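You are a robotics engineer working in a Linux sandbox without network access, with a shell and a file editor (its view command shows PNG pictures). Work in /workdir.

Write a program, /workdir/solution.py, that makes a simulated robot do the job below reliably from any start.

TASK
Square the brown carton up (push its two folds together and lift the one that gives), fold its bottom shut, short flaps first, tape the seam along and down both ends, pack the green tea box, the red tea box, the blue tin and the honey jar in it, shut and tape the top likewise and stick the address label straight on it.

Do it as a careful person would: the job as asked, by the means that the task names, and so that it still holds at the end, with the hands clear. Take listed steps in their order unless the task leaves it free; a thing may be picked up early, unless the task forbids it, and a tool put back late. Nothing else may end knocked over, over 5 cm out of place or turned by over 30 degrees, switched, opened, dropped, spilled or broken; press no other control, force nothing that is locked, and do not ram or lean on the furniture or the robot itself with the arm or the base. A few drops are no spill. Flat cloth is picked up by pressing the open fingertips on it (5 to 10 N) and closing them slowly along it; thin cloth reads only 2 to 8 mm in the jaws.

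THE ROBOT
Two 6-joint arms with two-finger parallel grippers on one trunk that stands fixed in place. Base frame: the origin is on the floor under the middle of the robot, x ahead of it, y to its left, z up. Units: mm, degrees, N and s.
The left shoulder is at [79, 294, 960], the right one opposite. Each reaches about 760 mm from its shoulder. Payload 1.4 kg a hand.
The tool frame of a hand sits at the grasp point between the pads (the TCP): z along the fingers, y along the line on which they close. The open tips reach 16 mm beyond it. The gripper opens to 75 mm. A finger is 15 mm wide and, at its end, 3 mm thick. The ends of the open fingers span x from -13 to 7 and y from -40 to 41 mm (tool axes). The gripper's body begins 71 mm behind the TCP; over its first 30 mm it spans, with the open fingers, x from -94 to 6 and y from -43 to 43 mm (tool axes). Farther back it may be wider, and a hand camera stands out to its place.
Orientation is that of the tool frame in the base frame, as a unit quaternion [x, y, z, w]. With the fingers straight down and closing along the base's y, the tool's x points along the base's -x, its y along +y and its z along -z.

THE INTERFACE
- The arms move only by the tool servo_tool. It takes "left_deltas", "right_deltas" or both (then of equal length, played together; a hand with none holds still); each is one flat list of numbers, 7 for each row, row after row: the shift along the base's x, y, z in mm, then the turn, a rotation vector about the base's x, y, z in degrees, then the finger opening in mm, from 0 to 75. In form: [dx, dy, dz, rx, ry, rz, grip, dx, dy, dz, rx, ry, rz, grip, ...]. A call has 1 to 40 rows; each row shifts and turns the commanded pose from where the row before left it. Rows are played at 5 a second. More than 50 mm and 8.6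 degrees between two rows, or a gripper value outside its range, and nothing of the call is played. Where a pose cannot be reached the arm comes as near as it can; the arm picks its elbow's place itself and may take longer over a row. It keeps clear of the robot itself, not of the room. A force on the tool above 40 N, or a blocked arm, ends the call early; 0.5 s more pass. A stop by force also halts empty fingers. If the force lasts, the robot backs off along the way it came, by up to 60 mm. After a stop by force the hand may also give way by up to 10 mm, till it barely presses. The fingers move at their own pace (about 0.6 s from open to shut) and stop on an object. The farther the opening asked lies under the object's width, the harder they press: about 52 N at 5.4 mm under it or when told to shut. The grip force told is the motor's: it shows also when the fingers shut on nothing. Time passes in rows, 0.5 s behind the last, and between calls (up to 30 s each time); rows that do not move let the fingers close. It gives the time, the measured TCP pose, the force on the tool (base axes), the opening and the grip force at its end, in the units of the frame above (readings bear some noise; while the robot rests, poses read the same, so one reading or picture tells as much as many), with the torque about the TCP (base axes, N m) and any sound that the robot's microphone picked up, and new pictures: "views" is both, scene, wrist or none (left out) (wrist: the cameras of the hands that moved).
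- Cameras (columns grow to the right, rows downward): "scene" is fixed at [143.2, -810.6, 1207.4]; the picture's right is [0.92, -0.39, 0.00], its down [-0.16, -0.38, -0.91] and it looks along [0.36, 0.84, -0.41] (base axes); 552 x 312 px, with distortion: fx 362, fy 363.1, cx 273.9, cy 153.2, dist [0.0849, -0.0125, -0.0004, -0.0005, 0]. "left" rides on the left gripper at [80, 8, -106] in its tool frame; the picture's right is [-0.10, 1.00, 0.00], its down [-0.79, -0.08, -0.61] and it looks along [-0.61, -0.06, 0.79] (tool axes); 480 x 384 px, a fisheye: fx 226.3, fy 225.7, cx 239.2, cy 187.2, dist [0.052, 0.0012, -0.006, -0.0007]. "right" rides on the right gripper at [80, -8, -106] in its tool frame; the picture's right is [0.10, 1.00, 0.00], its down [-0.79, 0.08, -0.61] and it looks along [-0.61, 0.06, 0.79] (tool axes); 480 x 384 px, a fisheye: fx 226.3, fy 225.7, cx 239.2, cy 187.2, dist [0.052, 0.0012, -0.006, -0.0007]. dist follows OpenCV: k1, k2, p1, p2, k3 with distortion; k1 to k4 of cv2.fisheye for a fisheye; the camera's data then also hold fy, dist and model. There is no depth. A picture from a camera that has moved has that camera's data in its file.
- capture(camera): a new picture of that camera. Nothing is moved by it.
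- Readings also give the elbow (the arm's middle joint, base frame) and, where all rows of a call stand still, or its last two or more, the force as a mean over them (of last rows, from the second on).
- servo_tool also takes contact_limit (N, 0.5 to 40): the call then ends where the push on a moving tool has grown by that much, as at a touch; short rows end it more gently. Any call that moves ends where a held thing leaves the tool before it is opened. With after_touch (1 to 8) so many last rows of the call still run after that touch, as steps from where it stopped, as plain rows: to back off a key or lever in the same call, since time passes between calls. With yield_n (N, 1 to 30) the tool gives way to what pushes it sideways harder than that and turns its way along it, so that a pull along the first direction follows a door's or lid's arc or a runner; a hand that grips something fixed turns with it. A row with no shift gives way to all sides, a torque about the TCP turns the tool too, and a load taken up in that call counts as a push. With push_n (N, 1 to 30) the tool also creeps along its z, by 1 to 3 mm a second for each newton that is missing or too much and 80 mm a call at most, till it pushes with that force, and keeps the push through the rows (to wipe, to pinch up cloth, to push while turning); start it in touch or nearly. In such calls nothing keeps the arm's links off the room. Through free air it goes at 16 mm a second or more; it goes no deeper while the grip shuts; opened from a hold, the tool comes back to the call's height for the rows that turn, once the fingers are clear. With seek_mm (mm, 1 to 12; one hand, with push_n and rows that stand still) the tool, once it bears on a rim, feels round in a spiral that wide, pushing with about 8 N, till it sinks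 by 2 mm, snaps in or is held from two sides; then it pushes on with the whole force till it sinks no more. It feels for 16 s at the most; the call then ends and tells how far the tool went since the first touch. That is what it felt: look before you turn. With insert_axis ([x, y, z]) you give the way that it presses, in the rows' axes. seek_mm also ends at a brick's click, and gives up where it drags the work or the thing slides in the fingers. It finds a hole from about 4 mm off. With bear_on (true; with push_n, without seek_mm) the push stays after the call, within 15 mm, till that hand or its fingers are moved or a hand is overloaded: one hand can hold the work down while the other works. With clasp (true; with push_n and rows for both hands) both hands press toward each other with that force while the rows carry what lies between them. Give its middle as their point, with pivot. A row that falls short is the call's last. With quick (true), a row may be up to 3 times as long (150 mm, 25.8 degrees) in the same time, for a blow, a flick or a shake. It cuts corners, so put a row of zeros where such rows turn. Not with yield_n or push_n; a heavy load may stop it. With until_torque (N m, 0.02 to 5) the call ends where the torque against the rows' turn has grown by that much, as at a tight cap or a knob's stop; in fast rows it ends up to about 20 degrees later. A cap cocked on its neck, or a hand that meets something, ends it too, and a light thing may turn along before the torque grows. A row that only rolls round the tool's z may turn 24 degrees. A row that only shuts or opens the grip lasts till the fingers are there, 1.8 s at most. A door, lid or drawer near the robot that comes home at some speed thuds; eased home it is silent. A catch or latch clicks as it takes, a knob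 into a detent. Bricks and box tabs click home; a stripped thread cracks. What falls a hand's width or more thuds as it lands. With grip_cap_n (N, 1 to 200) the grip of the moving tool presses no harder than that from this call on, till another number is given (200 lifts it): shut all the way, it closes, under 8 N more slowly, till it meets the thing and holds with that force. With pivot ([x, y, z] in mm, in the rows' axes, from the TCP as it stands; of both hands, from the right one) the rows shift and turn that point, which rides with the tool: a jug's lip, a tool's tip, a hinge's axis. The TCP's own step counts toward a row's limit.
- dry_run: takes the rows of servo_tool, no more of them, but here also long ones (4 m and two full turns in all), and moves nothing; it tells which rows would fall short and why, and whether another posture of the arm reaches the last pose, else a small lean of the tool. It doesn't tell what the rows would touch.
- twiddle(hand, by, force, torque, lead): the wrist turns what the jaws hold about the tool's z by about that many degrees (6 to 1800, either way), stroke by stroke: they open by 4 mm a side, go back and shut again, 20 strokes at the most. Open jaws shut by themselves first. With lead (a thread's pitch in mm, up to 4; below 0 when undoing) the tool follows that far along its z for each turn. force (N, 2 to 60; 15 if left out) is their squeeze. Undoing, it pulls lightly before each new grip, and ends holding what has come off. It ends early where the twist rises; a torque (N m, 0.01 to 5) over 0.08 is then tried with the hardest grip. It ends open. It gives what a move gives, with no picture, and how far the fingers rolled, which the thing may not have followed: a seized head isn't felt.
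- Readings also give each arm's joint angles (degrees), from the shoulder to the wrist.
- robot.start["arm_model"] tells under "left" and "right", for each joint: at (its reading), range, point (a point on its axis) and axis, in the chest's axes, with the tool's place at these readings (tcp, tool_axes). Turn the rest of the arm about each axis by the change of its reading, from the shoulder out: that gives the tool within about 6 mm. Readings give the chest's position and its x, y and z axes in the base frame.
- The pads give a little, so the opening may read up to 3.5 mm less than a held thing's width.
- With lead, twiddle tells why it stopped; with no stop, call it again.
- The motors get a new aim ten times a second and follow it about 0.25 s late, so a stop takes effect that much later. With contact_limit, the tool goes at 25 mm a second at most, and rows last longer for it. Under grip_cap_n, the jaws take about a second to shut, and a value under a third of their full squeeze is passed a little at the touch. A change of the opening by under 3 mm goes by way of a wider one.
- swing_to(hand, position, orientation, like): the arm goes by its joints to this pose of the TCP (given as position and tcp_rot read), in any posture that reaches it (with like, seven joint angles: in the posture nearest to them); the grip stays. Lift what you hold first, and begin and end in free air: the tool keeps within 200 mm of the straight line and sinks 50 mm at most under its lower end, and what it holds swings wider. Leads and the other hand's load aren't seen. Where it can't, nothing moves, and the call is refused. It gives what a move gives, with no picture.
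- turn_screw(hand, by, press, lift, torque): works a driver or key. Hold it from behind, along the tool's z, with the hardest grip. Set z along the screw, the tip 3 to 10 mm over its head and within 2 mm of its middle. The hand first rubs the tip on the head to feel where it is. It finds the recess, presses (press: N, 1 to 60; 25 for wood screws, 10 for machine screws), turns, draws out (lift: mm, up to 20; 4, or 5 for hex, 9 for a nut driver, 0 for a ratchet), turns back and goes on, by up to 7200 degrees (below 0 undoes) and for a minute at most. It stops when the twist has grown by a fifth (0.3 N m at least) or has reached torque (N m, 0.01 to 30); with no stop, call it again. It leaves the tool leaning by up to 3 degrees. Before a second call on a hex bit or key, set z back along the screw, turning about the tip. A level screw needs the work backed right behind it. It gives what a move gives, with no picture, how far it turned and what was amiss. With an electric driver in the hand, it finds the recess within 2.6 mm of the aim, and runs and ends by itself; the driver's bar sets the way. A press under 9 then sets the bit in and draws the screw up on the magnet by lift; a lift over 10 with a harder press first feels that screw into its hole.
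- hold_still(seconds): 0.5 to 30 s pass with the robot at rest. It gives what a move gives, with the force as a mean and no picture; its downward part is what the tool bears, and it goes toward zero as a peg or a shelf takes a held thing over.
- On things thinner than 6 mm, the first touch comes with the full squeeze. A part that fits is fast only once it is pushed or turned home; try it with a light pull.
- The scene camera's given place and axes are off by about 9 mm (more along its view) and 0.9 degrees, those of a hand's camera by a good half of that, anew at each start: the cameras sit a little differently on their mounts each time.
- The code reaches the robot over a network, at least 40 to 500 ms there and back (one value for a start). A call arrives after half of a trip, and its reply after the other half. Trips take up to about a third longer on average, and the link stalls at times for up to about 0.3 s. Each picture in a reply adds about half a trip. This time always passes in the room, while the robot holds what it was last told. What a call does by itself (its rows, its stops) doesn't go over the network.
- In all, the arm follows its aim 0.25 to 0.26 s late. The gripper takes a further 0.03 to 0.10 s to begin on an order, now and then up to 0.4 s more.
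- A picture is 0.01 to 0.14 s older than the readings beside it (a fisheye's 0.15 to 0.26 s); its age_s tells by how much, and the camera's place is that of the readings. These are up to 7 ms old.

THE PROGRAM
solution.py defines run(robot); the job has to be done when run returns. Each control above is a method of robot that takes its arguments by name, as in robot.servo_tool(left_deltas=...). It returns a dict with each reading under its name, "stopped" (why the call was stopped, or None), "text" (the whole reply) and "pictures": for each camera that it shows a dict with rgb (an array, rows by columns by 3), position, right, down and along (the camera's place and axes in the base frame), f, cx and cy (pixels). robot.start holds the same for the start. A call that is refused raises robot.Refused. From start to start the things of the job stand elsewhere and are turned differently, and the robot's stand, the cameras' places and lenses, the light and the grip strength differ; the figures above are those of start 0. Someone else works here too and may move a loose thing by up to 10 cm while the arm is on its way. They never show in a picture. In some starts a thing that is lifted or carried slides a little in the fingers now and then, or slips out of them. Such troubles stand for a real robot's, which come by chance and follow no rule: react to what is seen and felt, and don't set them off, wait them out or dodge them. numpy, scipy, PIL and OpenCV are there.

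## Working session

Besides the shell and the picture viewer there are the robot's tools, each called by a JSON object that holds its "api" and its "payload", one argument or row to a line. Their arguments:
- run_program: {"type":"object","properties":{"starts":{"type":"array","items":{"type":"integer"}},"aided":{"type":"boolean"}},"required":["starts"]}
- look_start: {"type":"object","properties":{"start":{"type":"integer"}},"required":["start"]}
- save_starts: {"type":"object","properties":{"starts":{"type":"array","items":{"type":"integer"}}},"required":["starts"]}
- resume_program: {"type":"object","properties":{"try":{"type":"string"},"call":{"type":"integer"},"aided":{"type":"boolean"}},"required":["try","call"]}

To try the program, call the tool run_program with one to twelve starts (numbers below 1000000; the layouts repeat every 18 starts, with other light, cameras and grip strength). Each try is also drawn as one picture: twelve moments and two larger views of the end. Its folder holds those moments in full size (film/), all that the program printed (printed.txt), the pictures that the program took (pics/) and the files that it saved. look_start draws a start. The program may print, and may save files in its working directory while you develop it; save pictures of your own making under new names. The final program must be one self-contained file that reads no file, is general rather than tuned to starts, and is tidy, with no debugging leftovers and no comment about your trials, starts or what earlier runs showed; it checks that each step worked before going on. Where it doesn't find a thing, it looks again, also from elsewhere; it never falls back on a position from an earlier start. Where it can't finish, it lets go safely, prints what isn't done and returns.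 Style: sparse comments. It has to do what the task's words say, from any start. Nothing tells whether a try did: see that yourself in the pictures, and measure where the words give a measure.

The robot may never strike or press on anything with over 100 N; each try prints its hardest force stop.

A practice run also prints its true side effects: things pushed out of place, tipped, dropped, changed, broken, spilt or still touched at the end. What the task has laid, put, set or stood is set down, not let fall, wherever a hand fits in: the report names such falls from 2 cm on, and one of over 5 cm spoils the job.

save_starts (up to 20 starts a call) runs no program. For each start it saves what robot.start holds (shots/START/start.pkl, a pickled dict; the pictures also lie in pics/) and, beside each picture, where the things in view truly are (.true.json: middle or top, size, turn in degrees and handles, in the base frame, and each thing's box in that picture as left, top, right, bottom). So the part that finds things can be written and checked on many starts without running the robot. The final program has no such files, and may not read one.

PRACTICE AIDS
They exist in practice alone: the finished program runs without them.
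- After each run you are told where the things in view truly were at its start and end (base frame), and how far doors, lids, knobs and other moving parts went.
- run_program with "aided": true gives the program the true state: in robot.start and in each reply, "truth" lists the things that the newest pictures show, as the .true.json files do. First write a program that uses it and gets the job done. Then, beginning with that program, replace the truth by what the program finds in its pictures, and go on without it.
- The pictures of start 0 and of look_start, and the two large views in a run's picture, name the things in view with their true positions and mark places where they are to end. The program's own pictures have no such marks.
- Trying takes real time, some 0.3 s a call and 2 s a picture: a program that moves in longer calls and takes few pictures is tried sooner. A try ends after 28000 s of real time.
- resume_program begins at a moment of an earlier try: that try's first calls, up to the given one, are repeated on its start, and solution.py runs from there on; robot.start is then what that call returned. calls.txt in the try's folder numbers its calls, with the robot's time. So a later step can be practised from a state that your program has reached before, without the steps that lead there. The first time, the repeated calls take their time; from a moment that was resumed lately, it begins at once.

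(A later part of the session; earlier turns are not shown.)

```bash
cd /workdir && cat src/tape.py src/pack.py
```

```text
AXIS = 29.0
ROLLER = np.array([141.5, -50.5, AXIS])
HANDLE = pose([-48, -17.5, AXIS], axes([sd(20), 0, -cd(20)], X))
GUN = np.array([(x, -17.5, AXIS, 20) for x in (-135, -100, -65)] + [(110, -25, AXIS, 26)]
               + [(36 + 30 * cd(a), 8 + 30 * sd(a), AXIS, 30) for a in range(0, 360, 60)]
               + [(*ROLLER[:2], z, 12) for z in (12, 44)])
DRAGS = np.array([pose([x, -17.5, AXIS + abs(tilt) / 4], turn(X, tilt) @ turn(Y, lean) @ axes(-Z, c * X))
                  for x in (-135, -110, -85, -50) for tilt in (-36, -24, -12, 0, 12, 24, 36) for lean in range(-60, 61, 5) for c in (1, -1)])
FLATS = tips([turn(Y, lean) @ axes(-Z, c * X) for lean in range(-60, 61, 5) for c in (1, -1)])
SEAM = np.array([  # the roller's way round the carton: x, z, its course, the gun's lean and the force on the card
    (122.5, 7, 90, 0, 4), (122.5, 22, 90, 0, 4), (122.5, 36, 90, 0, 3.5), (123, 48, 90, 0, 0.5), (124, 62, 90, 0, 0),
    (119, 70, 180, 0, 0), (104, 70, 180, 0, 0), (100, 63, 180, 0, 3), (88, 63, 180, 0, 8), (66, 63, 180, 0, 8),
    (44, 63, 180, 0, 8), (20, 63, 180, -8, 7), (-10, 63, 180, -20, 7), (-40, 63, 180, -33, 7), (-65, 63, 180, -44, 7),
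    (-85, 63, 180, -52, 6), (-98, 63, 180, -57, 3), (-108, 64, 180, -57, 0.5), (-122, 64, 180, -57, 0),
    (-128, 54, 270, -57, 0), (-127, 42, 270, -57, 0), (-122.5, 38, 270, -57, 3), (-122.5, 22, 270, -57, 4),
    (-122.5, 4, 270, -57, 4)])
HANDOVER = 11


def on_seam(carton, x, z, course, lean, force):
    """The roller's frame, the way it goes and its force on the card."""
    R = carton.T[:3, :3] @ turn(Y, -course)
    return carton.T @ pose([x, 0, z], axes(-Y, -Z) @ turn(Z, -lean)), R[:, 0], force * R[:, 2]


class Gripped(Thing):
    """The gun in a hand with the given pose; its state is how far it has slid and drooped in the fingers."""

    def __init__(self, tool):
        super().__init__('tape gun', np.zeros(4))
        self.tool = tool

    @property
    def grasp(self):
        return HANDLE @ pose(self.state[:3], turn(Y, self.state[3]))

    @property
    def T(self):
        return self.tool @ inv(self.grasp)


class Taper(Folder):
    """Tapes the carton's seam."""

    home = rest = None
    astray = cut = False

    def heard(self, sound):
        return any(line.startswith('heard') and sound in line for line in self.now['text'].split('\n'))

    def on_gun(self, gun):
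        """The hand's pose on the handle, turned as far as the wrist needs; the gun follows as the jaws shut."""
        poses = pose(at(gun.T, HANDLE[:3, 3]), turn(Z, np.arange(16.0)) @ gun.T[:3, :3] @ HANDLE[:3, :3])
        return poses[np.argmin(np.abs(np.maximum(self.arm['right'].solve(poses)[0][:, 5], 113.0) - 113.0))]

    def drag_gun(self, place):
        """Drags the gun as far toward the place as one grip allows."""
        gun, plans = self.things['tape gun'], []
        for share in (1.0, 0.6, 0.3):
            way = np.insert(place, 2, TABLE) - gun.state
            goal = gun.changed(gun.state + share * np.append(way[:3], wrap(way[3])))
            marks = [(lifted(g.T, up), 0 * Z, g.boxes()) for g in (gun, goal) for up in (0, 45)]
            stance = self.stance('right', marks, 62, DRAGS, lambda R: 2 * np.abs(R[:, 2, 1]), without=('tape gun',))
            plans.append((stance.cost - 2 * share, (stance, goal)))
        stance, goal = best(plans)
        stance.approach(stance(lifted(gun.T, 45.0)), stance(lifted(gun.T, 36.0)))
        self.move(10.0, right=stance(gun.T))
        self.jaws('right', 0.0, grip_cap_n=14.0)
        pull = 1.2 * unit(goal.state[:3] - gun.state[:3] + Z)
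        self.move(6.0, right=[stance(blend(gun.T, goal.T, t), pull) for t in np.linspace(0, 1, 6)] + [stance(goal.T)])
        self.jaws('right', 62.0, grip_cap_n=200.0)
        self.move(10.0, right=stance(lifted(goal.T, 45.0)))
        self.things['tape gun'] = goal
        return self.review([goal, gun], ['right'], enough=0.25)

    def take_gun(self, doubts=2):
        gun = self.review([self.things['tape gun']], ['right'], enough=0.25)
        for _ in range(4):
            if self.arm['right'].solve(pose([0 * Z, 80 * Z]) @ self.on_gun(gun))[1].min() < 2.0:
                if self.home is None and not self.astray:
                    self.home = gun.state[[0, 1, 3]]
                plain = gun.changed([0, 0, TABLE, 0])
                probes = [('right', lifted(plain.T @ HANDLE, up)[None], 60, 0 * Z) for up in (0, 80)]
                gun = self.drag_gun(self.spot(gun.state[[0, 1, 3]], [plain], GUN[2:, :3], probes, (130.0, 130.0, 60.0)))
        T = self.on_gun(gun)
        self.travel('right', lifted(T, 60.0), 65.0)
        if doubts and not self.unmoved('right', 'tape gun', 0.25):
            self.show('GUNMOVED', [])
            return self.take_gun(doubts - 1)
        self.settle(right=lifted(T, 36.0))
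        self.settle(right=T)
        if abs(self.jaws('right', 0.0) - 22.0) > 5.0:
            raise Failed('the tape gun is not in the hand')
        stance = self.wield(HANDLE)
        self.rest, self.astray = self.rest if self.astray else T, False
        del self.things['tape gun']
        self.move(10.0, right=lifted(T, 80.0))
        return stance

    def wield(self, grasp):
        self.arm['right'].hold(np.column_stack([at(inv(grasp), GUN[:, :3]), GUN[:, 3]]), 4.0, at(inv(grasp), [15, -5, AXIS]))
        return Stance(self, 'right', 0.0, 0.0, pose(-ROLLER) @ grasp)

    def gauge_gun(self):
        """Sees how the gun sits in the hand; tape sticks only if the roller lies flat."""
        self.jaws('right', 0.0, views='wrist')
        arm, q, gun = self.arm['right'], self.q['right'], Gripped(self.tool('right'))
        view = View(self.now['pictures']['right'], arm, q, arm.balls(q, 22.0)[:len(RADII)], RADII)
        fits = [(fit([view], [g], [[5.0, 4.0, 5.0, 6.0]], (), (25, 18, 12, 8, 5, 3))[0][0], g)
                for g in map(gun.changed, grid([0], [0], [0], (0, 6, 12)))]
        share, gun = max(fits, key=lambda f: f[0])
        self.show('grasp %.2f %s' % (share, gun.state), [])
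        if not self.holds('right') or share < 0.4 or np.abs(gun.state).max() > 14.0:
            raise Failed('the tape gun has slipped')
        return self.wield(gun.grasp)

    def leave_gun(self):
        """Lays the gun back; if it has slipped, it lies somewhere on the way."""
        T, gun = self.rest, self.rest @ inv(HANDLE)
        gun = Thing('tape gun', [*gun[:2, 3], TABLE, heading(gun[:, 0])])
        if self.holds('right'):
            self.travel('right', lifted(T, 60.0), step=25.0)
            self.settle(right=lifted(T, 25.0))
            self.move(6.0, right=lifted(T, -2.0))
        self.astray = not self.holds('right')
        self.arm['right'].hold()
        self.move(right=self.aim['right'])
        self.jaws('right', 60.0)
        if self.astray:
            gun.state[:2] += 0.4 * (self.carton.state[:2] - gun.state[:2])
        else:
            self.move(right=lifted(T, 60.0))
        self.things['tape gun'] = gun

    def clamp(self, rivals):
        """Presses both long flaps shut with the left hand's spread fingers."""
        carton = self.carton
        back, front = carton.state[[5 + BACK, 5 + FRONT]]
        angles, middles = np.linspace(min(back, front), 90.0, 5), np.linspace(FLAP / 2 * (sd(front) - sd(back)), 0.0, 5)
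        spans, plans = np.minimum(75.0, 2 * (76.75 - 60 * sd(angles))), []
        for x in (-15, -40, -65):
            frames = carton.T @ pose(np.column_stack([np.full(5, x), middles, LID + 60 * cd(angles)]))
            marks = [(lifted(T, 3.0), -force * Z, carton.folded({BACK: a, FRONT: a}).boxes())
                     for T, a, force in zip(frames, angles, np.linspace(2, 10, 5))]
            marks[0] = lifted(frames[0], 25.0), *marks[0][1:]
            stance = self.stance('left', marks, spans[0], FLATS, lambda R: 1 + R[:, 2, 2] - x / 100, rivals=[None] * 4 + rivals)
            plans.append((stance.cost, (stance, frames)))
        stance, frames = best(plans)
        stance.approach(stance(lifted(frames[0], 25.0)), stance(lifted(frames[0], 16.0)))
        for T, span, (_, force, _) in zip(frames, spans, marks):
            self.move(10.0, span, left=stance(T, force))
        if self.jaws('left', 20.0) > 22.5:
            raise Failed('the long flaps are not held shut')
        self.things['carton'] = carton.folded(dict.fromkeys(range(4), 90.0))
        return stance, frames[-1]

    def steady(self, rivals):
        """Moves the left hand from the seam to beside the tape."""
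        carton = self.carton
        plans = [(self.stance('left', [(T, -10 * Z, carton.boxes())] * len(rivals), 0, liking=lambda R: 1 + R[:, 2, 2], rivals=rivals), T)
                 for T in carton.T @ pose(grid((-50, -15), [52], [LID + 1]))]
        stance, T = min(plans, key=lambda plan: plan[0].cost)
        self.withdraw('left')
        stance.approach(stance(lifted(T, 20.0)), stance(lifted(T, 8.0)))
        self.move(10.0, left=[stance(T), stance(T, -10 * Z)])
        return stance, T

    def tape(self):
        gun = self.take_gun()
        carton, trim, rips = self.carton, np.zeros(3), []
        along = carton.T[:3, 0]
        rivals = gun.shapes([on_seam(carton, *row) for row in SEAM])
        stay, spot = self.clamp([rivals[HANDOVER - 1]])

        def run(row, gain=0.8):
            T, way, push = on_seam(carton, *row)
            free = np.array([way, carton.T[:3, 1], np.cross(way, carton.T[:3, 1])])[:3 - push.any()]
            for _ in range(1 if push.any() else 4):
                force = push + 0.6 * way + trim
                self.move(6.0, right=gun(T, force), left=stay(spot, -10 * Z - 0.6 * (force @ along) * along))
                rips.append(self.heard('rip'))
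                if np.linalg.norm(gun.lag(T)) > 35.0:
                    raise Failed('the tape gun is stuck')
                self.show('%d %d %s %s %s' % (row[0], row[1], trim @ carton.T[:3, :3], (gun.lag(T) @ carton.T[:3, :3]).round(), 'r' * self.heard('rip')), [])
                trim[:] = np.clip(trim + gain * gun.lack(T, *free) @ free, -3.0, 3.0)
                if np.abs(free @ gun.lag(T)).max() < 3.5:
                    break

        start = lambda off: gun(on_seam(carton, SEAM[0, 0] + off, *SEAM[0, 1:])[0])
        self.travel('right', start(35.0))
        for harder in (0.0, 0.7, 1.4):
            gun = self.gauge_gun()
            self.settle(right=start(15.0))
            for row in SEAM[:3]:
                run(row + [0, 0, 0, 0, harder])
            if any(rips):
                break
            self.move(8.0, right=[gun(on_seam(carton, 140, *SEAM[2, 1:])[0]), start(35.0)], left=stay(spot, -10 * Z))
        else:
            raise Failed('the tape does not stick')
        for k, row in enumerate(SEAM[3:], 3):
            if k == HANDOVER:
                stay, spot = self.steady(rivals[HANDOVER - 1::2])
            run(row)
        for lean, force in ((-42, 3.5), (-30, 3.5), (-24, 4.5), (-18, 5.5)):
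            run([-128, *SEAM[-1, 1:3], lean, force], 0.0)
            if self.heard('snap'):
                break
        else:
            raise Failed('the tape is not cut')
        self.cut = True
        self.move(8.0, right=[gun(on_seam(carton, x, *SEAM[-1, 1:3], lean, 0)[0]) for x in (-136, -165)], left=stay(spot, -10 * Z))
        self.withdraw('left')
        self.park('left')
        self.leave_gun()

    def taped(self, steep):
        """Whether the seam and the left wall, where the tape ends, are more deeply coloured than the card beside."""
        views = [self.look(h, at(self.carton.T, [-70 * s, 0, 30]), 260.0, steep * Z - s * self.carton.T[:3, 0]) for h, s in SIDE.items()]
        carton = self.inspect()
        spots = np.vstack([grid([-113.5], [0], (26, 38)), grid(range(-90, 91, 30), [0], [LID])])
        facing = np.array([-X, -X] + [Z] * 7) @ carton.T[:3, :3].T
        P = at(carton.T, spots[:, None] + grid([0], (-9, -3, 3, 9, -55, -45, 45, 55), [0]))
        deeper = []
        for view in views:
            rgb = sample(view.rgb, view.project(P)) + 5.0
            depth = np.log(rgb[..., 0] / rgb[..., 2])
            deeper.append((depth[:, :4].min(1) - depth[:, 4:].mean(1)) * (((view.T[:3, 3] - P[:, 0]) * facing).sum(1) > 0))
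        self.show('taped %s' % (100 * np.max(deeper, 0)).round(), [])
        return np.max(deeper, 0).min() > 0.05

    def seal(self):
        if not self.cut:
            self.align(False)
            self.tape()
        if self.astray:
            self.take_gun()
            self.leave_gun()
        self.cut = False
        if not any(map(self.taped, (0.7, 0.3))):
            raise Failed('the tape does not run along the seam and down both ends')

    def tidy(self):
        if self.home is not None:
            gun = self.review([self.things['tape gun']], ['right'], enough=0.25)
            for _ in range(3):
                if np.abs((gun.state[[0, 1, 3]] - self.home) * [1, 1, 2]).max() > 20.0:
                    gun = self.drag_gun(self.home)
        self.park(*HANDS)


PAD = np.array([-3.0, 0.0, 4.0])
HOLD = 27.0
BERTHS = dict(zip(GOODS, [(-4, 42), (-4, -26), (73, 38), (72, -28)]))
NIPS = np.array([pose(-24 * sd(slant) * Y, turn(Z, slant) @ axes(X, c * Y)) @ pose(-TIP) for slant in range(-70, 41, 10) for c in (1, -1)])


def grasps(options):
    """Tool poses on one of the goods, each from a heading, a sideways lean and a pitch."""
    return tips(turn(Z, options[..., 0]) @ turn(X, options[..., 1]) @ turn(Y, -options[..., 2]) @ axes(-Z, -X), PAD)


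def breadth(name):
    return np.ptp(SHAPES[name][0].corners[:, 1])


class Packer(Taper):
    """Fills and labels the carton."""

    load = lost = None

    def picking(self, h, name, pitch, leeway):
        options = grid(range(0, 360, 180 if 'box' in name else 10), (-10, 0, 10), pitch + np.arange(-leeway, leeway + 1, 5))
        marks = [(lifted(self.things[name].T, HOLD + up), 0 * Z, []) for up in (0, 60)]
        return self.stance(h, marks, breadth(name) + 16, grasps(options),
                           lambda R: options[:, 1] ** 2 / 100 + ((options[:, 2] - pitch) / leeway) ** 2, without=(name,))

    def pick(self, stance, name):
        """Lifts one of the goods, unless a last look shows that it has been moved."""
        h, above = stance.hand, lambda up: stance(lifted(thing.T, HOLD + up))
        thing = self.things[name]
        stance.approach(above(60.0))
        if not self.unmoved(h, name):
            return False
        thing = self.things[name]
        self.settle(**{h: above(34.0)})
        self.move(8.0, **{h: above(0.0)})
        held = abs(self.jaws(h, 0.0, grip_cap_n=30.0) - breadth(name)) < 7.0
        self.show('%s %.1f' % (name, self.now[h + '_opening']), [])
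        if held:
            self.arm[h].hold([(*stance.point + 7 * Z, 42 if 'box' in name else 32)], 1.2, stance.point)
            self.load = stance, self.things.pop(name)
        else:
            self.jaws(h, stance.grip)
        self.move(10.0, **{h: above(60.0)})
        return held

    def put(self, stance, name, frames):
        """Sets the held thing down by way of the frames, lowest first."""
        h = stance.hand
        stance.grip = 0.0
        stance.approach(stance(frames[-1]))
        if not self.holds(h):
            raise Failed(f'the {name} has slipped')
        self.move(12.0, **{h: [stance(T) for T in frames[:0:-1]]})
        self.settle(**{h: stance(frames[1])})
        self.move(6.0, **{h: stance(lifted(frames[0], -2.0))})
        self.arm[h].hold()
        self.move(**{h: stance(frames[0])})
        self.show('set %s' % stance.lag(frames[0]), [])
        if not self.holds(h):
            raise Failed(f'the {name} has slipped')
        self.jaws(h, breadth(name) + 8.0, grip_cap_n=200.0)
        self.load = None
        self.move(5.0, **{h: stance(frames[1])})
        self.move(15.0, **{h: [stance(T) for T in frames[2:]]})

    def put_back(self):
        """Returns what was picked up to its place; if it has slipped, it lies somewhere on the way."""
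        stance, thing = self.load
        h = stance.hand
        if self.holds(h):
            self.put(stance, thing.name, [lifted(thing.T, HOLD + up) for up in (0, 25, 65)])
        else:
            thing.state[:2] += 0.3 * (self.tool(h)[:2, 3] - thing.state[:2])
            self.lost = thing
            self.arm[h].hold()
            self.jaws(h, 0.0, grip_cap_n=200.0)
        self.things[thing.name], self.load = thing, None

    def regain(self, thing):
        """Looks for what has slipped, in the carton and else on the table."""
        T = self.carton.T
        inside = thing.changed([*T[:2, 3], TABLE + 2 * BOARD, self.carton.state[3]])
        views = [self.look('right', inside.state[:3], 340.0, Z + lean * T[:3, 1]) for lean in (0.12, -0.12)]
        taken = [at(T, [*berth, 0])[:2] for name, berth in BERTHS.items() if name not in self.things]
        score = search(views, inside, *[range(-110, 111, 4)] * 2, range(0, 180, 10), 4.0, taken)
        if score > 0.3 and np.all(np.abs(at(inv(T), inside.state[:3])[:2]) < [LENGTH / 2, WIDTH / 2]):
            del self.things[thing.name]
        else:
            self.review([thing], HANDS, distance=300.0)
        self.lost = None

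    def relay(self, name, pitch):
        """The left hand sets a thing down where the right can take it."""
        stance = self.picking('left', name, 15, 30)
        if self.pick(stance, name):
            y = stance.G[:3, 1]
            stance.G = pose(R=turn(np.cross(y, Z), -np.degrees(np.arcsin(y[2])))) @ stance.G
            thing = self.load[1].changed([0, 0, TABLE, -heading(-stance.G[:3, 0])])
            probes = [(h, lifted(T, up)[None], breadth(name) + 16, 0 * Z) for up in (HOLD, HOLD + 60) for h, T in
                      (('left', thing.T @ stance.G), ('right', lifted(grasps(np.array([180, 0, pitch])), TABLE)))]
            x, y, yaw = self.spot([330, 30, -50], [thing], grid((-30, 30), (-20, 20), [0]), probes, (150.0, 150.0, 50.0))
            thing.state += [x, y, 0, yaw]
            self.put(stance, name, [lifted(thing.T, HOLD + up) for up in (0, 25, 65)])
            self.things[name] = thing
        self.park('left')

    def stowing(self, name):
        """How to set a thing down in its berth; the hand leans from the wall, so that it lands on its inner edge."""
        T, (x, y), plans = self.carton.T, BERTHS[name], []
        shaft = [box(T @ spun(Z, 90 * k), [half, -170, -50], [half + 60, 170, 127]) for k, half in enumerate([110, 75] * 2)]
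        for lean in np.sign(y) * np.array([0, 7, 14, 20]):
            edge = np.sign(y) * breadth(name) / 2 * Y
            berth = T @ pose([x, y, BOARD - HEIGHT / 2] - edge, turn(X, lean)) @ pose(edge + HOLD * Z)
            frames = [pose(up * Z - min(0.4, up / 150) * y * T[:3, 1]) @ berth for up in (0, 45, 100, 150, 210)]
            frames[1] = lifted(berth, 45)
            stance = self.stance('right', [(F, 0 * Z, shaft) for F in frames], breadth(name) - 8,
                                 grasps(grid((0, 180), [0], range(-10, 51, 5))), lambda R: 1 + R[:, 2, 2], without=('carton', name))
            plans.append((stance.cost + abs(lean) / 20, stance, frames))
        return min(plans, key=lambda plan: plan[0])[1:]

    def stow(self, name):
        if self.lost:
            self.regain(self.lost)
        for _ in range(8):
            if name not in self.things:
                return self.inspect()
            berth, frames = self.stowing(name)
            pitch = np.degrees(np.arcsin(-berth.G[2, 0]))
            stance = self.picking('right', name, pitch, 10)
            if stance.cost > 2.0:
                self.park('right')
                self.relay(name, pitch)
                continue
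            self.park('left')
            if self.pick(stance, name):
                self.put(berth, name, frames)
        raise Failed(f'the {name} is not packed')

    def nipped(self, feeder):
        """Whether the label is felt in the fingers or at least no longer shows on the feeder."""
        view = self.view('left')
        bed = sample(view.rgb, view.project(at(feeder.T, grid((-25, 0, 25), (-35, -10, 15), [75]))))
        self.show('nip %.2f %.2f' % (self.now['left_opening'], likeness(bed, WHITE).mean()), [])
        return self.now['left_opening'] > 0.0 or likeness(bed, WHITE).mean() < 0.2

    def label(self):
        self.park('right')
        feeder, carton = self.review([self.things['label feeder']], ['left']), self.carton
        laid = [carton.T @ pose([x, -26, LID + up], turn(Y, dip)) for x, up, dip in
                ((-42, 70, 4), (-42, 50, 4), (-38, 32, 8), (-42, 10, 24), (-90, 15, 24))]
        plans = []
        for dip in (4, 14, 24):
            taken = feeder.T @ pose([0, -68, 75], turn(Z, 90)) @ pose([(-30, 0, 0), (0, 0, 0), (-32, 0, 1), (-48, 0, 28), (-50, 0, 75)], turn(Y, dip))
            marks = [(T, 0 * Z, feeder.boxes()[:1] + carton.boxes()) for T in taken] + [(T, 0 * Z, []) for T in laid]
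            plans.append((self.stance('left', marks, 12, NIPS, lambda R: 2 - 2 * R[:, 0, 2] + dip / 30, without=('label feeder', 'carton')), taken))
        nip, taken = min(plans, key=lambda plan: plan[0].cost)
        nip.grip = 24.0
        nip.approach(nip(taken[0] @ pose(-12 * X)), nip(taken[0]))
        self.move(8.0, left=nip(taken[1]))
        self.jaws('left', 0.0)
        self.move(5.0, left=[nip(T) for T in taken[2:]], views='wrist', rest=2)
        if not self.nipped(feeder):
            raise Failed('the label is not in the hand')
        self.arm['left'].hold([(*at(inv(nip.G), [x, y, -0.3 * x]), 22) for x in (25, 80) for y in (-20, 20)])
        self.travel('left', nip(laid[0]), step=20.0)
        self.settle(left=nip(laid[1]))
        self.arm['left'].hold()
        self.move(5.0, left=[nip(T) for T in laid[2:4]])
        dabs = carton.T @ pose(grid((42, 0, -42), [-26], [LID + 1]))
        dab = self.stance('right', [(T, -6 * Z, carton.boxes()) for T in dabs], 30, FLATS, lambda R: 2 + 2 * R[:, 2, 2],
                          rivals=[self.shape('left'), None])
        dab.approach(dab(lifted(dabs[0], 25.0)))
        for k, T in enumerate(dabs):
            self.move(8.0, right=[dab(lifted(T, 15.0)), dab(T), dab(T, -6 * Z)])
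            if k == 0:
                self.jaws('left', 10.0)
                self.move(5.0, left=nip(laid[4]))
                self.park('left')
            self.move(10.0, right=[dab(T), dab(lifted(T, 20.0))])
        label = self.review([Thing('label', [*at(carton.T, [0, -26, LID + 1]), carton.state[3]])], ['right'])
        self.show('label %s %.1f' % (at(inv(carton.T), label.state[:3]), label.state[3] - carton.state[3]), [])
        if abs(wrap(label.state[3] - self.inspect().state[3], 90.0)) > 8.0:
            raise Unfinished('the label is crooked')
```

```bash
cd /workdir && cat src/find.py src/dev.py; cat lib.py | grep -n "^def "; cat sum
```

```text
PARK = np.array([-25.0, 5.0, 85.0, 75.0, 90.0, 0.0])
UNSEEN = [STAND, MAST, box(np.eye(4), [0, -2000, 0], [2000, 2000, 830]),
          box(pose([500, -280, TABLE], turn(Y, 36)), [0, -330, 0], [100, 330, 340])]
OVERVIEW = {'left': [(600, 30), (600, 230), (450, 340), (310, 230), (330, 30)], 'right': [(470, -620), (620, -300), (400, -200)]}
GAUGING = {  # postures that tell the joints' errors apart while the middle of the table is in view
    'left': [(49, 40, 68, 71, 77, -85), (46, 43, 75, 44, 47, -98), (26, 38, 124, -51, 16, -101), (19, 25, 146, -69, 22, -100),
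             (23, -12, 139, -10, 47, -68), (50, 2, 132, -17, 84, 7), (20, 25, 142, -53, 42, 96), (52, 14, 126, -25, 71, 84),
             (48, 61, 41, 58, 84, 44), (10, 50, 69, 74, 53, 14)],
    'right': [(37, 49, 73, 79, 139, 11), (35, 45, 63, 78, 97, 53), (36, 10, 132, 2, 134, 99), (51, 5, 145, -2, 147, -9),
              (41, 4, 141, 35, 118, -101), (-18, 47, 58, 78, 60, -88), (-32, -3, 140, 9, 30, -97), (-49, 28, 124, 66, 25, -33),
              (-26, -23, 121, 70, 32, 3), (-37, 39, 90, 80, 67, -20)]}
WHERE = {  # the hand that sees it best, the middle and half range of x, y and heading, and the search's grain
    'carton': ('right', (430, -240, -90), (230, 230, 45), 20),
    'leaflet': ('right', (630, -260, -90), (190, 230, 20), 16),
    'tape gun': ('right', (510, -570, 10), (270, 230, 60), 11),
    'label feeder': ('left', (590, 90, -90), (280, 280, 50), 14),
    'green tea box': ('left', (480, 120, 0), (320, 330, 90), 13),
    'red tea box': ('left', (480, 120, 0), (320, 330, 90), 13),
    'blue tin': ('left', (480, 120, 0), (320, 330, 0), 5),
    'honey jar': ('left', (480, 120, 0), (320, 330, 0), 5),
}


def slack(thing):
    return [15.0, 15.0, 0.0, 6.0 * (thing.name not in GOODS[2:])]


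def tint(views):
    """Sets each camera's gains roughly by the colour of its own fingers."""
    P = grid((-35, -25, -15), (-37, 37), (-60, -50, -40))
    for arm in {view.arm for view in views}:
        rgb = np.vstack([sample(v.raw, v.project(at(arm.tool(v.q), P))) for v in views if v.arm is arm]).mean(0)
        arm.gain = np.float32(FINGER_RGB * rgb[1] / rgb)


def balance(views, carton):
    """Sets each camera's gains by the colour of the flat carton."""
    P = at(carton.T, grid(range(-140, 141, 20), [4], range(-80, 81, 20)))
    for arm in {view.arm for view in views}:
        rgb = np.vstack([sample(v.raw, v.project(P))[sample(v.clear, v.project(P)) > 0.9] for v in views if v.arm is arm])
        if len(rgb) > 30:
            arm.gain = np.float32(CARD_RGB / np.median(rgb, 0))


def table_edge(views, boxes):
    """The x from which on the bare places have the table's colour."""
    xs = np.arange(100.0, 520.0, 4.0)
    P, like, seen = grid(xs, range(-600, 301, 10), [TABLE]).reshape(len(xs), -1, 3), 0.0, 0.0
    for view in views:
        px = view.project(P)
        weight = sample(view.clear, px) * (gaps(P, boxes) > 25.0)
        like = like + (weight * likeness(sample(view.rgb, px), TEAL)).sum(1)
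        seen = seen + weight.sum(1)
    return xs[np.argmin(np.cumsum(like - 0.3 * seen))]


class Finder(Rig):
    """Keeps track of the things on the table."""

    def __init__(self, robot):
        super().__init__(robot)
        self.things, self.edge, self.idle = {}, None, {}

    @property
    def carton(self):
        return self.things['carton']

    def others(self, *names):
        return [thing for name, thing in self.things.items() if name not in names]

    def boxes(self, *without):
        if self.edge is None:
            return UNSEEN
        return [STAND, MAST] + [TOP] * ('table' not in without) + [b for thing in self.others(*without) for b in thing.boxes()]

    def park(self, *hands):
        for h in hands:
            if np.abs(self.aim[h] - PARK).max() > 0.1:
                self.travel(h, PARK)

    def travel(self, h, goal, grip=None, **options):
        """Moves the other hand out of the way first, if it is idle and in the way."""
        goal, rest = goal if np.ndim(goal) == 1 else self.reach(h, goal), other(h)
        if self.aim[rest] is self.idle.get(rest):
            if self.arm[h].clearance(np.linspace(self.aim[h], goal, 12)[4:], 75.0, [], other=self.shape(rest)).min() < 4.0:
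                self.idle = {}
                self.park(rest)
        super().travel(h, goal, grip, **options)

    def view(self, h):
        shapes = [self.shape(hand) for hand in HANDS]
        return View(self.now['pictures'][h], self.arm[h], self.q[h], *map(np.concatenate, zip(*shapes)))

    def look(self, h, target, distance=280.0, towards=Z):
        self.travel(h, self.vantage(h, target, distance, towards))
        self.jaws(h, 75.0, views='wrist')
        self.idle[h] = self.aim[h]
        return self.view(h)

    def locate(self, views, thing, ranges, grain):
        """Searches round where the thing is thought to be, coarsely and then finely."""
        size = max(np.linalg.norm(at(T, prism.corners)[:, :2] - thing.state[:2], axis=1).max() for T, prism in thing.parts())
        steps = np.array([grain, grain, np.degrees(1.5 * grain / size)])
        taken = [t.state[:2] for t in self.others(thing.name) if t.name in GOODS and thing.name in GOODS]
        for fineness in (1.0, 0.4):
            tried = [np.linspace(-r, r, 1 + 2 * int(np.ceil(r / s / fineness))) for r, s in zip(ranges, steps)]
            score = search(views, thing, *tried, max(4.0, 0.8 * fineness * grain), taken)
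            ranges = np.minimum(ranges, 1.6 * steps)
        return score

    def find(self, name, views):
        """Searches the thing's whole part of the table, with more pictures from other sides if need be."""
        h, (x, y, yaw), ranges, grain = WHERE[name]
        views = [view for view in views if view.arm.hand == h or name in ('carton', 'leaflet')]
        for side in (None, -0.5 * X + 0.4 * Y, -0.5 * X - 0.4 * Y):
            if side is not None:
                self.park(other(h))
                views = [self.look(h, [*spot, TABLE], 330.0, Z + side) for spot in OVERVIEW[h]]
            thing = Carton(x, y, yaw) if name == 'carton' else Thing(name, [x, y, TABLE, yaw])
            if views and self.locate(views, thing, ranges, grain) > (0.38 if name in GOODS else 0.24):
                self.things[name] = thing
                return thing
        raise Failed(f'the {name} is not to be seen')

    def match(self, views, guesses, spread, enough):
        """The first of the guesses that can be fitted to the pictures, near where it stands or else farther off."""
        name, tried = guesses[0].name, []
        grain, turns = (WHERE[name][3], WHERE[name][2][2]) if name in WHERE else (12, 45)
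        widest = (280, 280, min(3 * turns, 180))
        for ranges in (None, (30, 30, min(turns, 10)), (120, 120, turns), widest):
            for guess in guesses[:1] if ranges is widest else guesses:
                thing = guess.changed(guess.state)
                if ranges:
                    self.locate(views, thing, ranges, grain)
                share, count = fit(views, [thing], [spread], self.others(name), (14, 9, 6, 4, 2.5))[0]
                tried.append((share * (count >= 7), thing))
                if tried[-1][0] > enough + 0.2:
                    return thing
        share, thing = max(tried, key=lambda t: t[0])
        return thing if share > enough else None

    def review(self, guesses, hands, spread=None, enough=0.4, distance=230.0):
        """Looks at a thing again, from elsewhere if need be, and notes how it stands now."""
        name, centre = guesses[0].name, guesses[0].state[:3]
        for wider, side in ((1.0, -0.2 * X), (1.4, -0.6 * X), (1.4, 0.3 * X)):
            views = []
            for h in sorted(hands, key=lambda h: np.linalg.norm(self.tool(h)[:3, 3] - centre)):
                for lean in ([0.6 * SIDE[h]] if len(hands) > 1 else [0.4, -0.2]):
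                    views.append(self.look(h, centre, wider * distance, Z + side + lean * Y))
            thing = self.match(views, guesses, spread or slack(guesses[0]), enough)
            if thing:
                self.things[name] = thing
                return thing
        raise Failed(f'the {name} is not where it should be')

    def unmoved(self, h, name, enough=0.4):
        """Looks from where the hand hovers, notes the thing's place and tells whether that is much as before."""
        before = self.things[name]
        self.jaws(h, self.grip[h], views='wrist')
        thing = self.match([self.view(h)], [before], slack(before), enough)
        if thing and np.abs(thing.state - before.state).max() < 8.0:
            self.things[name] = thing
            return True
        self.review([thing or before], [h], enough=enough)
        return False

    def survey(self):
        """Finds everything, and gauges both arms on it."""
        high, views, arms = [self.view(h) for h in HANDS], [], list(self.arm.values())
        for h in HANDS:
            self.park(other(h))
            high += [self.look(h, [*spot, TABLE], 330.0) for spot in OVERVIEW[h]]
            for q in GAUGING[h]:
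                self.travel(h, np.array(q, float), views='wrist', rest=2, step=40.0)
                views.append(self.view(h))
        views += high
        tint(views)
        carton = self.find('carton', high)
        for used, reaches in ((high, (25, 18, 12, 8)), (views, (20, 14, 9, 6, 4))):
            balance(views, carton)
            fit(used, [carton], [slack(carton)], (), reaches, arms)
        balance(views, carton)
        for name in list(WHERE)[1:]:
            self.find(name, high)
        things, leaflet = self.others('leaflet'), self.things['leaflet']
        if fit(views, things, [slack(t) for t in things], [leaflet], (7, 4, 2.5, 2.5), arms)[0][0] < 0.6:
            raise Failed('the pictures of the carton do not agree')
        fit(views, [leaflet], [slack(leaflet)], things, (10, 6, 4))
        self.edge = table_edge(high, [b for thing in things for b in thing.boxes()])


import pickle, time, glob, os, sys
np.set_printoptions(precision=1, suppress=True, linewidth=200, legacy='1.25')
_print = print
def print(*a):
    with open('out.txt', 'a') as f: _print(' '.join(' '.join(str(x) for x in a).replace('. ', ' ').replace('.]', ']').split()).replace('[ ', '['), file=f)
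def short_name(t): return t['name'].replace('brown carton ', '').replace('red tape', 'tape').replace('carton leaflet', 'leaflet').replace('address ', '')
def true_carton(T):
    """Frame with z toward the bottom flaps, y toward the back wall; skew; flap angles (bottom first)."""
    a = [T[k]['now'] if k != 'back wall' else 180 - T[k]['now'] for k in ('left wall', 'right wall', 'back wall') if k in T]
    a = a[0] if a else 90.0
    e = np.array([cd(a), 0, sd(a)]); n = np.array([sd(a), 0, -cd(a)]); o = -75 * e
    side = {'front': (o, -Z, 50.75), 'back': (o + 150 * e, Z, 50.75), 'left': (-110 * X, -n, 47.25), 'right': (110 * X, n, 47.25)}
    A, B, D, E = [], [], [], []
    for k, (c, out, hv) in side.items():
        name = 'brown carton' if k == 'front' else k + ' wall'
        if name in T: A.append(c + 1.75 * out); B.append(T[name]['centre'])
        if k != 'front' and name in T: D.append(-Y); E.append(T[name]['axis'])
        for end, s in (('top', 1), ('bottom', -1)):
            t = T.get('%s %s flap' % (k, end))
            if t: A.append(c + s * hv * Y + 1.75 * out); B.append(t['pivot']); D.append(np.cross(s * Y, -out)); E.append(t['axis'])
    if len(A) < 2: return None, a
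    A, B = np.array(A), np.array(B, float)
    R = Rot.align_vectors(np.vstack([B - B.mean(0), 60 * np.array(E)]), np.vstack([A - A.mean(0), 60 * np.array(D)]))[0].as_matrix()
    return pose(B.mean(0) - R @ A.mean(0), R @ np.column_stack([X, Z, -Y])), a

class Dev:
    SKIP = ('robot', 'now', 'q', 'live', 'dice', 'load')
    def __init__(self, robot, res=None):
        self.truth, self.n, self.live, self.gauge = {}, 0, False, np.eye(4)
        super().__init__(robot)
        if res:
            for d in glob.glob('/workdir/runs/%03d_start*' % res):
                for p in glob.glob(d + '/state*.pkl'):
                    e = pickle.load(open(p, 'rb'))
                    if all(np.allclose(e['key'][k], robot.start[k], atol=.25) for k in e['key']): break
                else: continue
                break
            else: raise Exception('no state')
            self.restore(e)
        self.live = True
        self.note(self.now)
    def restore(self, e):
        self.__dict__.update({k: v for k, v in e['self'].items() if k not in ('arm', 'things')})
        for h in HANDS: self.arm[h].__dict__.update(e['self']['arm'][h])
        self.things = {}
        for k, d in e['self']['things'].items():
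            self.things[k] = Carton(0, 0, 0) if k == 'carton' else Thing(k, []); self.things[k].__dict__.update(d)
    def mark(self, tag):
        d = {k: v for k, v in self.__dict__.items() if k not in self.SKIP}
        d.update(arm={h: self.arm[h].__dict__ for h in HANDS}, things={k: t.__dict__ for k, t in self.things.items()}, tag=tag)
        pickle.dump(dict(self=d, now={k: v for k, v in self.now.items() if k != 'pictures'}, key={k: self.now[k] for k in ('left_joint angles', 'right_joint angles')}), open('state%03d_%s.pkl' % (self.n, tag), 'wb'))
        self.show('== %s %s' % (tag, self.carton.state[4:9].round()), [])
    def take(self, r):
        super().take(r)
        if self.live:
            self.n += 1
            odd = [l[:170] for l in r['text'].split('\n') if l and not l.startswith(('left_', 'right_', 'time_s', 'chest')) and 'joints allow' not in l and 'stops so far' not in l and not l.startswith('heard: rip')]
            if odd: print('   #%d' % self.n, odd)
            self.note(r)
    def note(self, r):
        for t in r.get('truth', []):
            k = short_name(t); old = self.truth.get(k)
            if k in (*GOODS, 'tape gun', 'label', 'label feeder'):
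                h = min(HANDS, key=lambda h: np.linalg.norm(self.tool(h)[:3, 3] - t['centre'])); t = dict(t, inhand=at(inv(self.tool(h)), t['centre']), held=self.arm[h].weight > 0)
                if old and np.linalg.norm(np.subtract(old['centre'], t['centre'])) > 8 and min(np.linalg.norm(x.get('inhand', 0)) for x in (t, old)) > (190 if 'brown' in k else 75): print('   #%d MOVED' % self.n, k, np.subtract(t['centre'], old['centre']).round())
                if old and t['held'] and old.get('held') and np.linalg.norm(old['inhand']) < 70 and k in GOODS and np.linalg.norm(t['inhand'] - old['inhand']) > 4.5: print('   #%d SLID' % self.n, k, old['inhand'].round(), t['inhand'].round())
            self.truth[k] = dict(t, n=self.n)
        e = {k: v for k, v in r.items() if k != 'pictures'}
        with open('log.pkl', 'ab') as f: pickle.dump(dict(e, n=self.n, aim=self.aim, sent=self.sent, tool={h: self.tool(h) for h in HANDS}), f)
    def view(self, h):
        v = super().view(h)
        pickle.dump(dict(v.__dict__, raw=np.asarray(self.now['pictures'][h]['rgb'], np.uint8), clear=v.clear.astype(np.uint8), arm=v.arm.__dict__, truth=self.truth, gauge=self.gauge, things={k: t.__dict__ for k, t in self.things.items()}), open('view%03d%s.pkl' % (self.n, h[0]), 'wb'))
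        return v
    def survey(self):
        super().survey()
        if self.truth: 
            D = self.carton.T @ inv(true_carton(self.truth)[0]); self.gauge = pose([0, 0, 0], turn(Z, heading(D[:3, 0])))
            self.gauge[:2, 3] = (self.carton.state[:3] - at(self.gauge, true_carton(self.truth)[0][:3, 3]))[:2]
            print('edge', self.edge, 'err', *['%.0f' % self.err(k) for k in list(WHERE)[2:]])
    def err(self, k): return np.hypot(*(at(self.gauge, self.truth[k]['centre']) - self.things[k].state[:3])[:2]) if k in self.truth else -1
    def true(self):
        K, a = true_carton({k: t for k, t in self.truth.items() if t.get('n') == self.n})
        if K is not None:
            K = self.gauge @ K
            if K[:3, 2] @ self.carton.T[:3, 2] < -.5: K = K @ spun(X, 180)
        return K
    def stance(self, h, marks, grip, *a, **kw):
        S = super().stance(h, marks, grip, *a, **kw); rivals = kw.get('rivals'); boxes = self.boxes(*kw.get('without', ['carton']))
        if S.cost > getattr(self, 'why', 1.5):
            arm = self.arm[h]; s = ''
            for k, (t, (T, F, touched)) in enumerate(zip(np.linspace(-.5, .5, len(marks)), marks)):
                q, m = arm.solve(T @ pose(R=from_rotvec(t * S.spin)) @ S.G); a = q + arm.give(q, F, inv(S.G)[:3, 3]); riv = rivals and rivals[min(k, len(rivals) - 1)]
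                mm = np.minimum(np.minimum(a - LOW, HIGH - a) + 2, np.minimum(q - LOW, HIGH - q))
                P = arm.balls(q, grip); gt = (gaps(P, touched) - arm.radii) / arm.room; gt[TIPS] = 9; gb = (gaps(P, boxes) - arm.radii) / arm.room
                v = {'J%d' % (mm.argmin() + 1): min(m, mm.min()) / 9, 'carton%d' % gt.argmin(): gt.min(), 'room%d' % gb.argmin(): gb.min(), 'rival': arm.clearance(q, grip, [], other=riv), 'aimed': arm.clearance(a, grip, [], other=riv) + 1, 'lee': arm.leeway(a, grip)}
                s += ''.join(' %d:%s=%.1f' % (k, n, x) for n, x in v.items() if x < .5)
            S.why = " ".join(sorted({w.split(":")[1].split("=")[0][:4]: w for w in sorted(s.split(), key=lambda w: -float(w.split("=")[1]))}.values()))
        return S
    def show(self, tag='', hands=HANDS, tips=None, K=None):
        s = '#%d t%.0f %s' % (self.n, self.now['time_s'], tag); C = self.true()
        for h in hands:
            s += ' %s%s' % (h[0], at(inv(K if K is not None else C if C is not None else self.carton.T) @ self.tool(h), (tips or {}).get(h, TIP)).round())
        T = {k: t for k, t in self.truth.items() if t.get('n') == self.n}
        if C is not None: D = inv(self.carton.T) @ C; s += ' dC%s%s' % (D[:3, 3].round(), rotvec(D[:3, :3]).round())
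        s += ' ' + ' '.join('%s%.0f' % (''.join(w[0] for w in k.split()[:2]), t['now']) for k, t in sorted(T.items()) if 'now' in t and abs(t['now']) > 1.5 and k not in ('back wall', 'right wall' if 'left wall' in T else '') and not ('bottom' in k and self.carton.state[9] > 45))
        a, _, b = s.partition(' dC'); b = b.replace('-0 ', '0 ').replace('-0]', '0]'); print(a + (' dC' + b) * (b != getattr(self, 'said', 0))); self.said = b

def guarded(f):
    def run(robot):
        try: f(robot)
        except Exception as e:
            import traceback
            print('EXC', repr(e)[:200], *['%s:%d' % (t.name, t.lineno) for t in traceback.extract_tb(e.__traceback__)][1:])
    return run

import inspect
_approach = Stance.approach
def approach(S, *a):
    if hasattr(S, 'why'): print('why', inspect.stack()[1].function, S.hand[0], '%.1f' % S.cost, S.why)
    _approach(S, *a)
Stance.approach = approach
6:def start(i): return pickle.load(open(f'/workdir/shots/{i}/start.pkl','rb'))
7:def truth(i):
12:def rundir(k):
16:def log(k):
22:def ortho(v,z,x0,x1,y0,y1,res=2):
27:def tile(ims,cols,out='/workdir/v/a.png'):
35:def flat_truth(T):
42:def plan(v,F,x0,x1,y0,y1,res=.5,grid=20):
55:def true_things(T):
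63:def survey(st,cal=False):
71:def draw(v,things,others=(),reach=2.5,sc=1):
96:def world(st,cls=None):
100:def trace(k,a,b=999,F=0,hands=HANDS):
111:def views(k,*ns):
122:def true_model(v):
127:def top(g,extra=(),sc=.3,tag=''):
137:def push(r,h):
140:def dirs(k,a,b):
#!/bin/bash
# sum [run] : troubles of each start of a run
cd /workdir; r=${1:-$(ls runs | tail -1 | cut -c1-3)}; date +%T
for d in $(ls -dv runs/${r}_*); do echo "${d#runs/} $(grep == $d/out.txt | tail -1 | cut -d' ' -f1-4)"; grep -E "${2:-TROUBLE|EXC|MOVED|SLID|^#[0-9]+ \[}" $d/out.txt | grep -v "'heard: snap'" | sed 's/out of reach, approached as far as the arm can: row [0-9]*//' | cut -c1-${W:-210} | head -${H:-6}; done
```

```bash
cd /workdir && cat runs/069_start20/out.txt | cut -c1-200 | head -70; sed -n 96,150p lib.py
```

```text
edge 156.0 err 0 1 1 0 0 0
#38 t130 == s1 [2 0 0 0 0] dC[-0 0 0][0 0 -0] rw2
#80 ['stopped in row 2 (right hand): the force on the tool passed its limit at 40 N (the readings are from after the stop); the commanded pose is now the measured one']
#82 TROUBLE a move was cut short square:1290 make_room:1225 deed:1147 approach:2091 approach:657 settle:762 move:715 play:732
#144 t397 att [28 45 -85] dC[0 -1 0][0 -0 -0] lw2
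why pin l 39.6 1:lee=-2.7 1:room38=-1.0
#146 ["left hand out of reach, approached as far as the arm can: row 18 (row 18: the arm would meet the robot's body; short by 6.0 mm and 5.0 degrees)"]
#148 TROUBLE a move was cut short square:1291 erect:1262 pin:1235 approach:2091 approach:656 travel:947 travel:807 move:715 play:732
#149 ["left hand out of reach, approached as far as the arm can: row 1 (row 1: the arm would meet the robot's body; short by 27.0 mm and 2.0 degrees)"]
#152 ["left hand out of reach, approached as far as the arm can: row 1 (row 1: the arm would meet the robot's body; short by 26.0 mm and 2.0 degrees)"]
#164 ['stopped in row 9 (left hand): the force on the tool passed its limit at 40 N (the readings are from after the stop); the commanded pose is now the measured one']
#166 TROUBLE a move was cut short square:1290 make_room:1225 deed:1147 approach:2091 approach:656 travel:947 travel:807 move:715 play:732
EXC Failed('a move was cut short') run:2106 attempt:1961 square:1290 make_room:1225 deed:1147 approach:2091 approach:656 travel:947 travel:807 move:715 play:732
def world(st,cls=None):
    g=(cls or Finder)(Fake(st)); g.things=true_things(pickle.load(open('/workdir/layouts.pkl','rb'))[st]); g.edge=EDGES[st]
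    g.things.setdefault('leaflet',Thing('leaflet',[780,-200,740,-90]))
    return g
def trace(k,a,b=999,F=0,hands=HANDS):
    G=np.eye(4)
    for p in glob.glob(rundir(k)+'/state*')+glob.glob(rundir(k)+'/view*')[:1]:
        e=pickle.load(open(p,'rb')); G=e.get('self',e)['gauge']; break
    for r in log(k):
        if a<=r['n']<=b:
            T={short_name(t):t for t in r['truth']}; K,s=true_carton(T)
            if K is None: continue
            K=G@K; f=lambda v:str(np.round(v).astype(int).tolist()).replace(',','')
            print(r['n'],'%.0f'%r['time_s'],*[h[0]+f(at(inv(K)@r['tool'][h],TIP))+F*f(10*push(r,h)@K[:3,:3]) for h in hands],'C'+f(K[:3,3]),f(Rot.from_matrix(K[:3,:3]).as_euler('ZYX',degrees=True)),'sk%.0f'%s,
              ' '.join('%s%.0f'%(''.join(w[0] for w in n.split()[:2]),t['now']) for n,t in sorted(T.items()) if 'flap' in n and abs(t['now'])>2 and abs(t['now']-90)>.6))
def views(k,*ns):
    out=[]; arms={}
    for p in sorted(glob.glob(rundir(k)+'/view*')):
        if not ns or int(p[-8:-5]) in ns:
            d=pickle.load(open(p,'rb')); v=View.__new__(View); v.__dict__.update(d); v.n=int(p[-8:-5])
            v.arm=arms.setdefault(d['arm']['hand'],Arm(d['arm']['hand'])); v.arm.__dict__.update(d['arm'])
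            v.raw=cv2.GaussianBlur(v.raw.astype(np.float32),(0,0),.6); v.clear=v.clear.astype(np.float32); v.things={}
            for n,t in d['things'].items():
                v.things[n]=Carton(0,0,0) if n=='carton' else Thing(n,[]); v.things[n].__dict__.update(t)
            out.append(v)
    return out
def true_model(v):
    T={k:t for k,t in v.truth.items() if t['n']>=v.n-1}; K,a=true_carton(T); K=v.gauge@K
    e=Rot.from_matrix(K[:3,:3]).as_euler('ZYX',degrees=True); c=Carton(0,0,0); c.roll=round(e[2]/90)*90.
    c.state=np.array([*K[:3,3],e[0],a]+[v.truth.get('%s %s flap'%(s,n),{}).get('now',0) for n in('bottom','top') for s in('right','back','left','front')])
    return c.reversed() if v.things['carton'].state[9]>45 else c
def top(g,extra=(),sc=.3,tag=''):
    im=np.full((int(800*sc),int(1300*sc),3),235,np.uint8); px=lambda P:np.int32(np.c_[(480-P[:,1])*sc,(900-P[:,0])*sc])
    cv2.fillConvexPoly(im,px(np.array([[163,416],[163,-416],[0,-416],[0,416]])),(120,120,120)); cv2.polylines(im,[px(np.array([[g.edge,480],[g.edge,-900]]))],0,(0,120,120))
    col={'carton':(170,130,90),'leaflet':(255,255,255),'tape gun':(200,0,0),'label feeder':(40,40,40),'green tea box':(0,150,0),'red tea box':(220,60,60),'blue tin':(0,0,220),'honey jar':(220,180,0)}
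    for t in g.things.values():
        for T,p in t.parts(): cv2.fillConvexPoly(im,cv2.convexHull(px(at(T,p.corners))),col.get(t.name,(0,0,0)))
    for t in extra:
        for T,p in t.parts(): cv2.polylines(im,[cv2.convexHull(px(at(T,p.corners)))],1,(200,0,200))
    cv2.putText(im,tag,(2,14),0,.5,(0,0,0)); im[-1]=0; im[:,-1]=0
    return im
def push(r,h):
    q=np.delete(r[h+'_joint angles'],2); a=Arm(h); G=np.array([a.give(q,e,TIP) for e in np.eye(3)]); w=STIFFNESS/np.array([.2,.5,.35,.035,.035,.045])
    return np.linalg.lstsq((G*w).T,(r['aim'][h]-q)*w,rcond=None)[0]
def dirs(k,a,b):
  for r in log(k):
    if a<=r['n']<=b:
        T={short_name(t):t for t in r['truth']}; K,s=true_carton(T)
        if K is not None: print(r['n'],*[h[0]+str((100*(inv(K)@r['tool'][h])[:3,[2,1]].T).round().astype(int).ravel())+str(np.delete(r[h+'_joint angles'],2).round().astype(int)) for h in HANDS])
```

```bash
cd /workdir && for s in 63 58 24; do echo; echo $s; awk '/== s2/{exit} {print}' runs/069_start$s/out.txt | cut -c1-170 | grep -v " arc \(15\|30\|50\|70\|95\|115\|122\|127\) " | head -40; done
```

```text
63
edge 152.0 err 1 1 1 1 1 0
#38 t118 == s1 [2 0 0 0 0] dC[-0 0 -0][0 -0 -0] lw2
#81 ['stopped in row 2 (right hand): the force on the tool passed its limit at 40 N (the readings are from after the stop); the commanded pose is now the measured one']
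#83 TROUBLE a move was cut short square:1290 make_room:1225 deed:1147 approach:2091 approach:657 settle:762 move:715 play:732
#94 t277 att [50 45 -74] dC[-0 -0 -1][0 0 -0] lw2
why pin l 2.1 1:lee=0.3
#108 t302 pin 8.7 3.8 0.2 dC[1 -0 -4][0 1 -0] lw2
#114 t311 arc 0 [2.1 -1.6 -3.6] [-3.2 -4.3 -9.2] dC[-0 0 -3][-0 0 -0] lw2
#123 t330 arc 131 [1.7 4.2 0.2] [-1.9 -4.5 -9 ] dC[1 5 -2][0 -0 0] fb-2 ft-3 lw130 rb6
#124 t347 held r[-18 -106 129] dC[2 5 -3][1 -0 0] fb-2 ft-3 lw130 rb6

58
edge 168.0 err 1 1 1 1 1 1
#38 t125 == s1 [2 0 0 0 0] dC[-0 0 -0][0 0 -0] lw2
#90 t264 att [15 45 -88] dC[-0 -0 -0][0 -0 -0] lw2
why pin l 15.5 1:lee=-1.2 1:room41=0.3
#104 t286 pin 4.7 4.7 0.9 dC[1 -0 -1][-0 -0 -0] lw2
why erect r 2.4 0:lee=0.2 0:room48=0.5
#109 ["right hand out of reach, approached as far as the arm can: row 4 (row 4: the arm would meet the robot's body; short by 4.0 mm and 1.0 degrees)"]
#111 TROUBLE a move was cut short square:1291 erect:1270 move:715 play:732
#113 ["left hand out of reach, approached as far as the arm can: row 3 (row 3: the arm would meet the robot's body; short by 7.0 mm and 0.0 degrees)"]
#148 ['stopped in row 2 (right hand): the force on the tool passed its limit at 40 N (the readings are from after the stop); the commanded pose is now the measured one']
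#150 TROUBLE a move was cut short square:1290 make_room:1225 deed:1147 approach:2091 approach:657 settle:762 move:715 play:732
#178 t438 att [50 45 -74] dC[-1 -1 -1][-0 -0 -0] lw2
#190 t460 pin 7.7 4.1 1.0 dC[-1 -1 -1][-0 -1 -0] lw2
#196 t469 arc 0 [4.5 -3.9 -2.5] [-1.8 -5.4 -8.6] dC[-2 -0 -1][0 -1 -0] lw2
#205 t489 arc 131 [4.5 -1.8 5.5] [1.4 -6.8 -8.1] dC[-7 -1 -4][-0 -0 0] lw132 rb4
#206 t506 held r[-22 -101 125] dC[-8 -1 -4][0 -0 -0] lw133 rb3

24
edge 192.0 err 1 1 0 1 1 0
#38 t119 == s1 [2 0 0 0 0] dC[0 0 -0][0 -0 -0] rw2
#90 t253 att [50 45 -74] dC[-1 -1 -0][0 0 -0] lw2
why pin l 44.0 1:lee=-2.8 1:room38=-1.5
#92 ["left hand out of reach, approached as far as the arm can: row 17 (row 17: the arm would meet the robot's body; short by 4.0 mm and 1.0 degrees)"]
#94 TROUBLE a move was cut short square:1291 erect:1262 pin:1235 approach:2091 approach:656 travel:947 travel:807 move:715 play:732
#96 ["left hand out of reach, approached as far as the arm can: row 1 (row 1: the arm would meet the robot's body; short by 9.0 mm and 1.0 degrees)"]
#113 ['stopped in row 2 (right hand): the force on the tool passed its limit at 40 N (the readings are from after the stop); the commanded pose is now the measured one']
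#115 TROUBLE a move was cut short square:1290 make_room:1225 deed:1147 approach:2091 approach:657 settle:762 move:715 play:732
#177 t429 att [39 45 -80] dC[-1 -1 -1][-0 0 -0] lw2
#191 t451 pin 7.5 3.2 -0.3 dC[1 -1 -4][-0 -0 -0] lw2
why erect r 2.2 0:lee=0.2
#197 t460 arc 0 [2.9 -2 -3.7] [-0.9 -2.9 -6.9] dC[0 -1 -4][0 -0 -0] lw2
#206 t478 arc 131 [1.5 -2.3 7.5] [5.5 -3.4 -5.9] dC[-6 -2 -5][-0 -0 -0] lw133 rb4
#207 t495 held r[-23 -99 123] dC[-7 -2 -6][-0 -0 0] lw133 rb4
```

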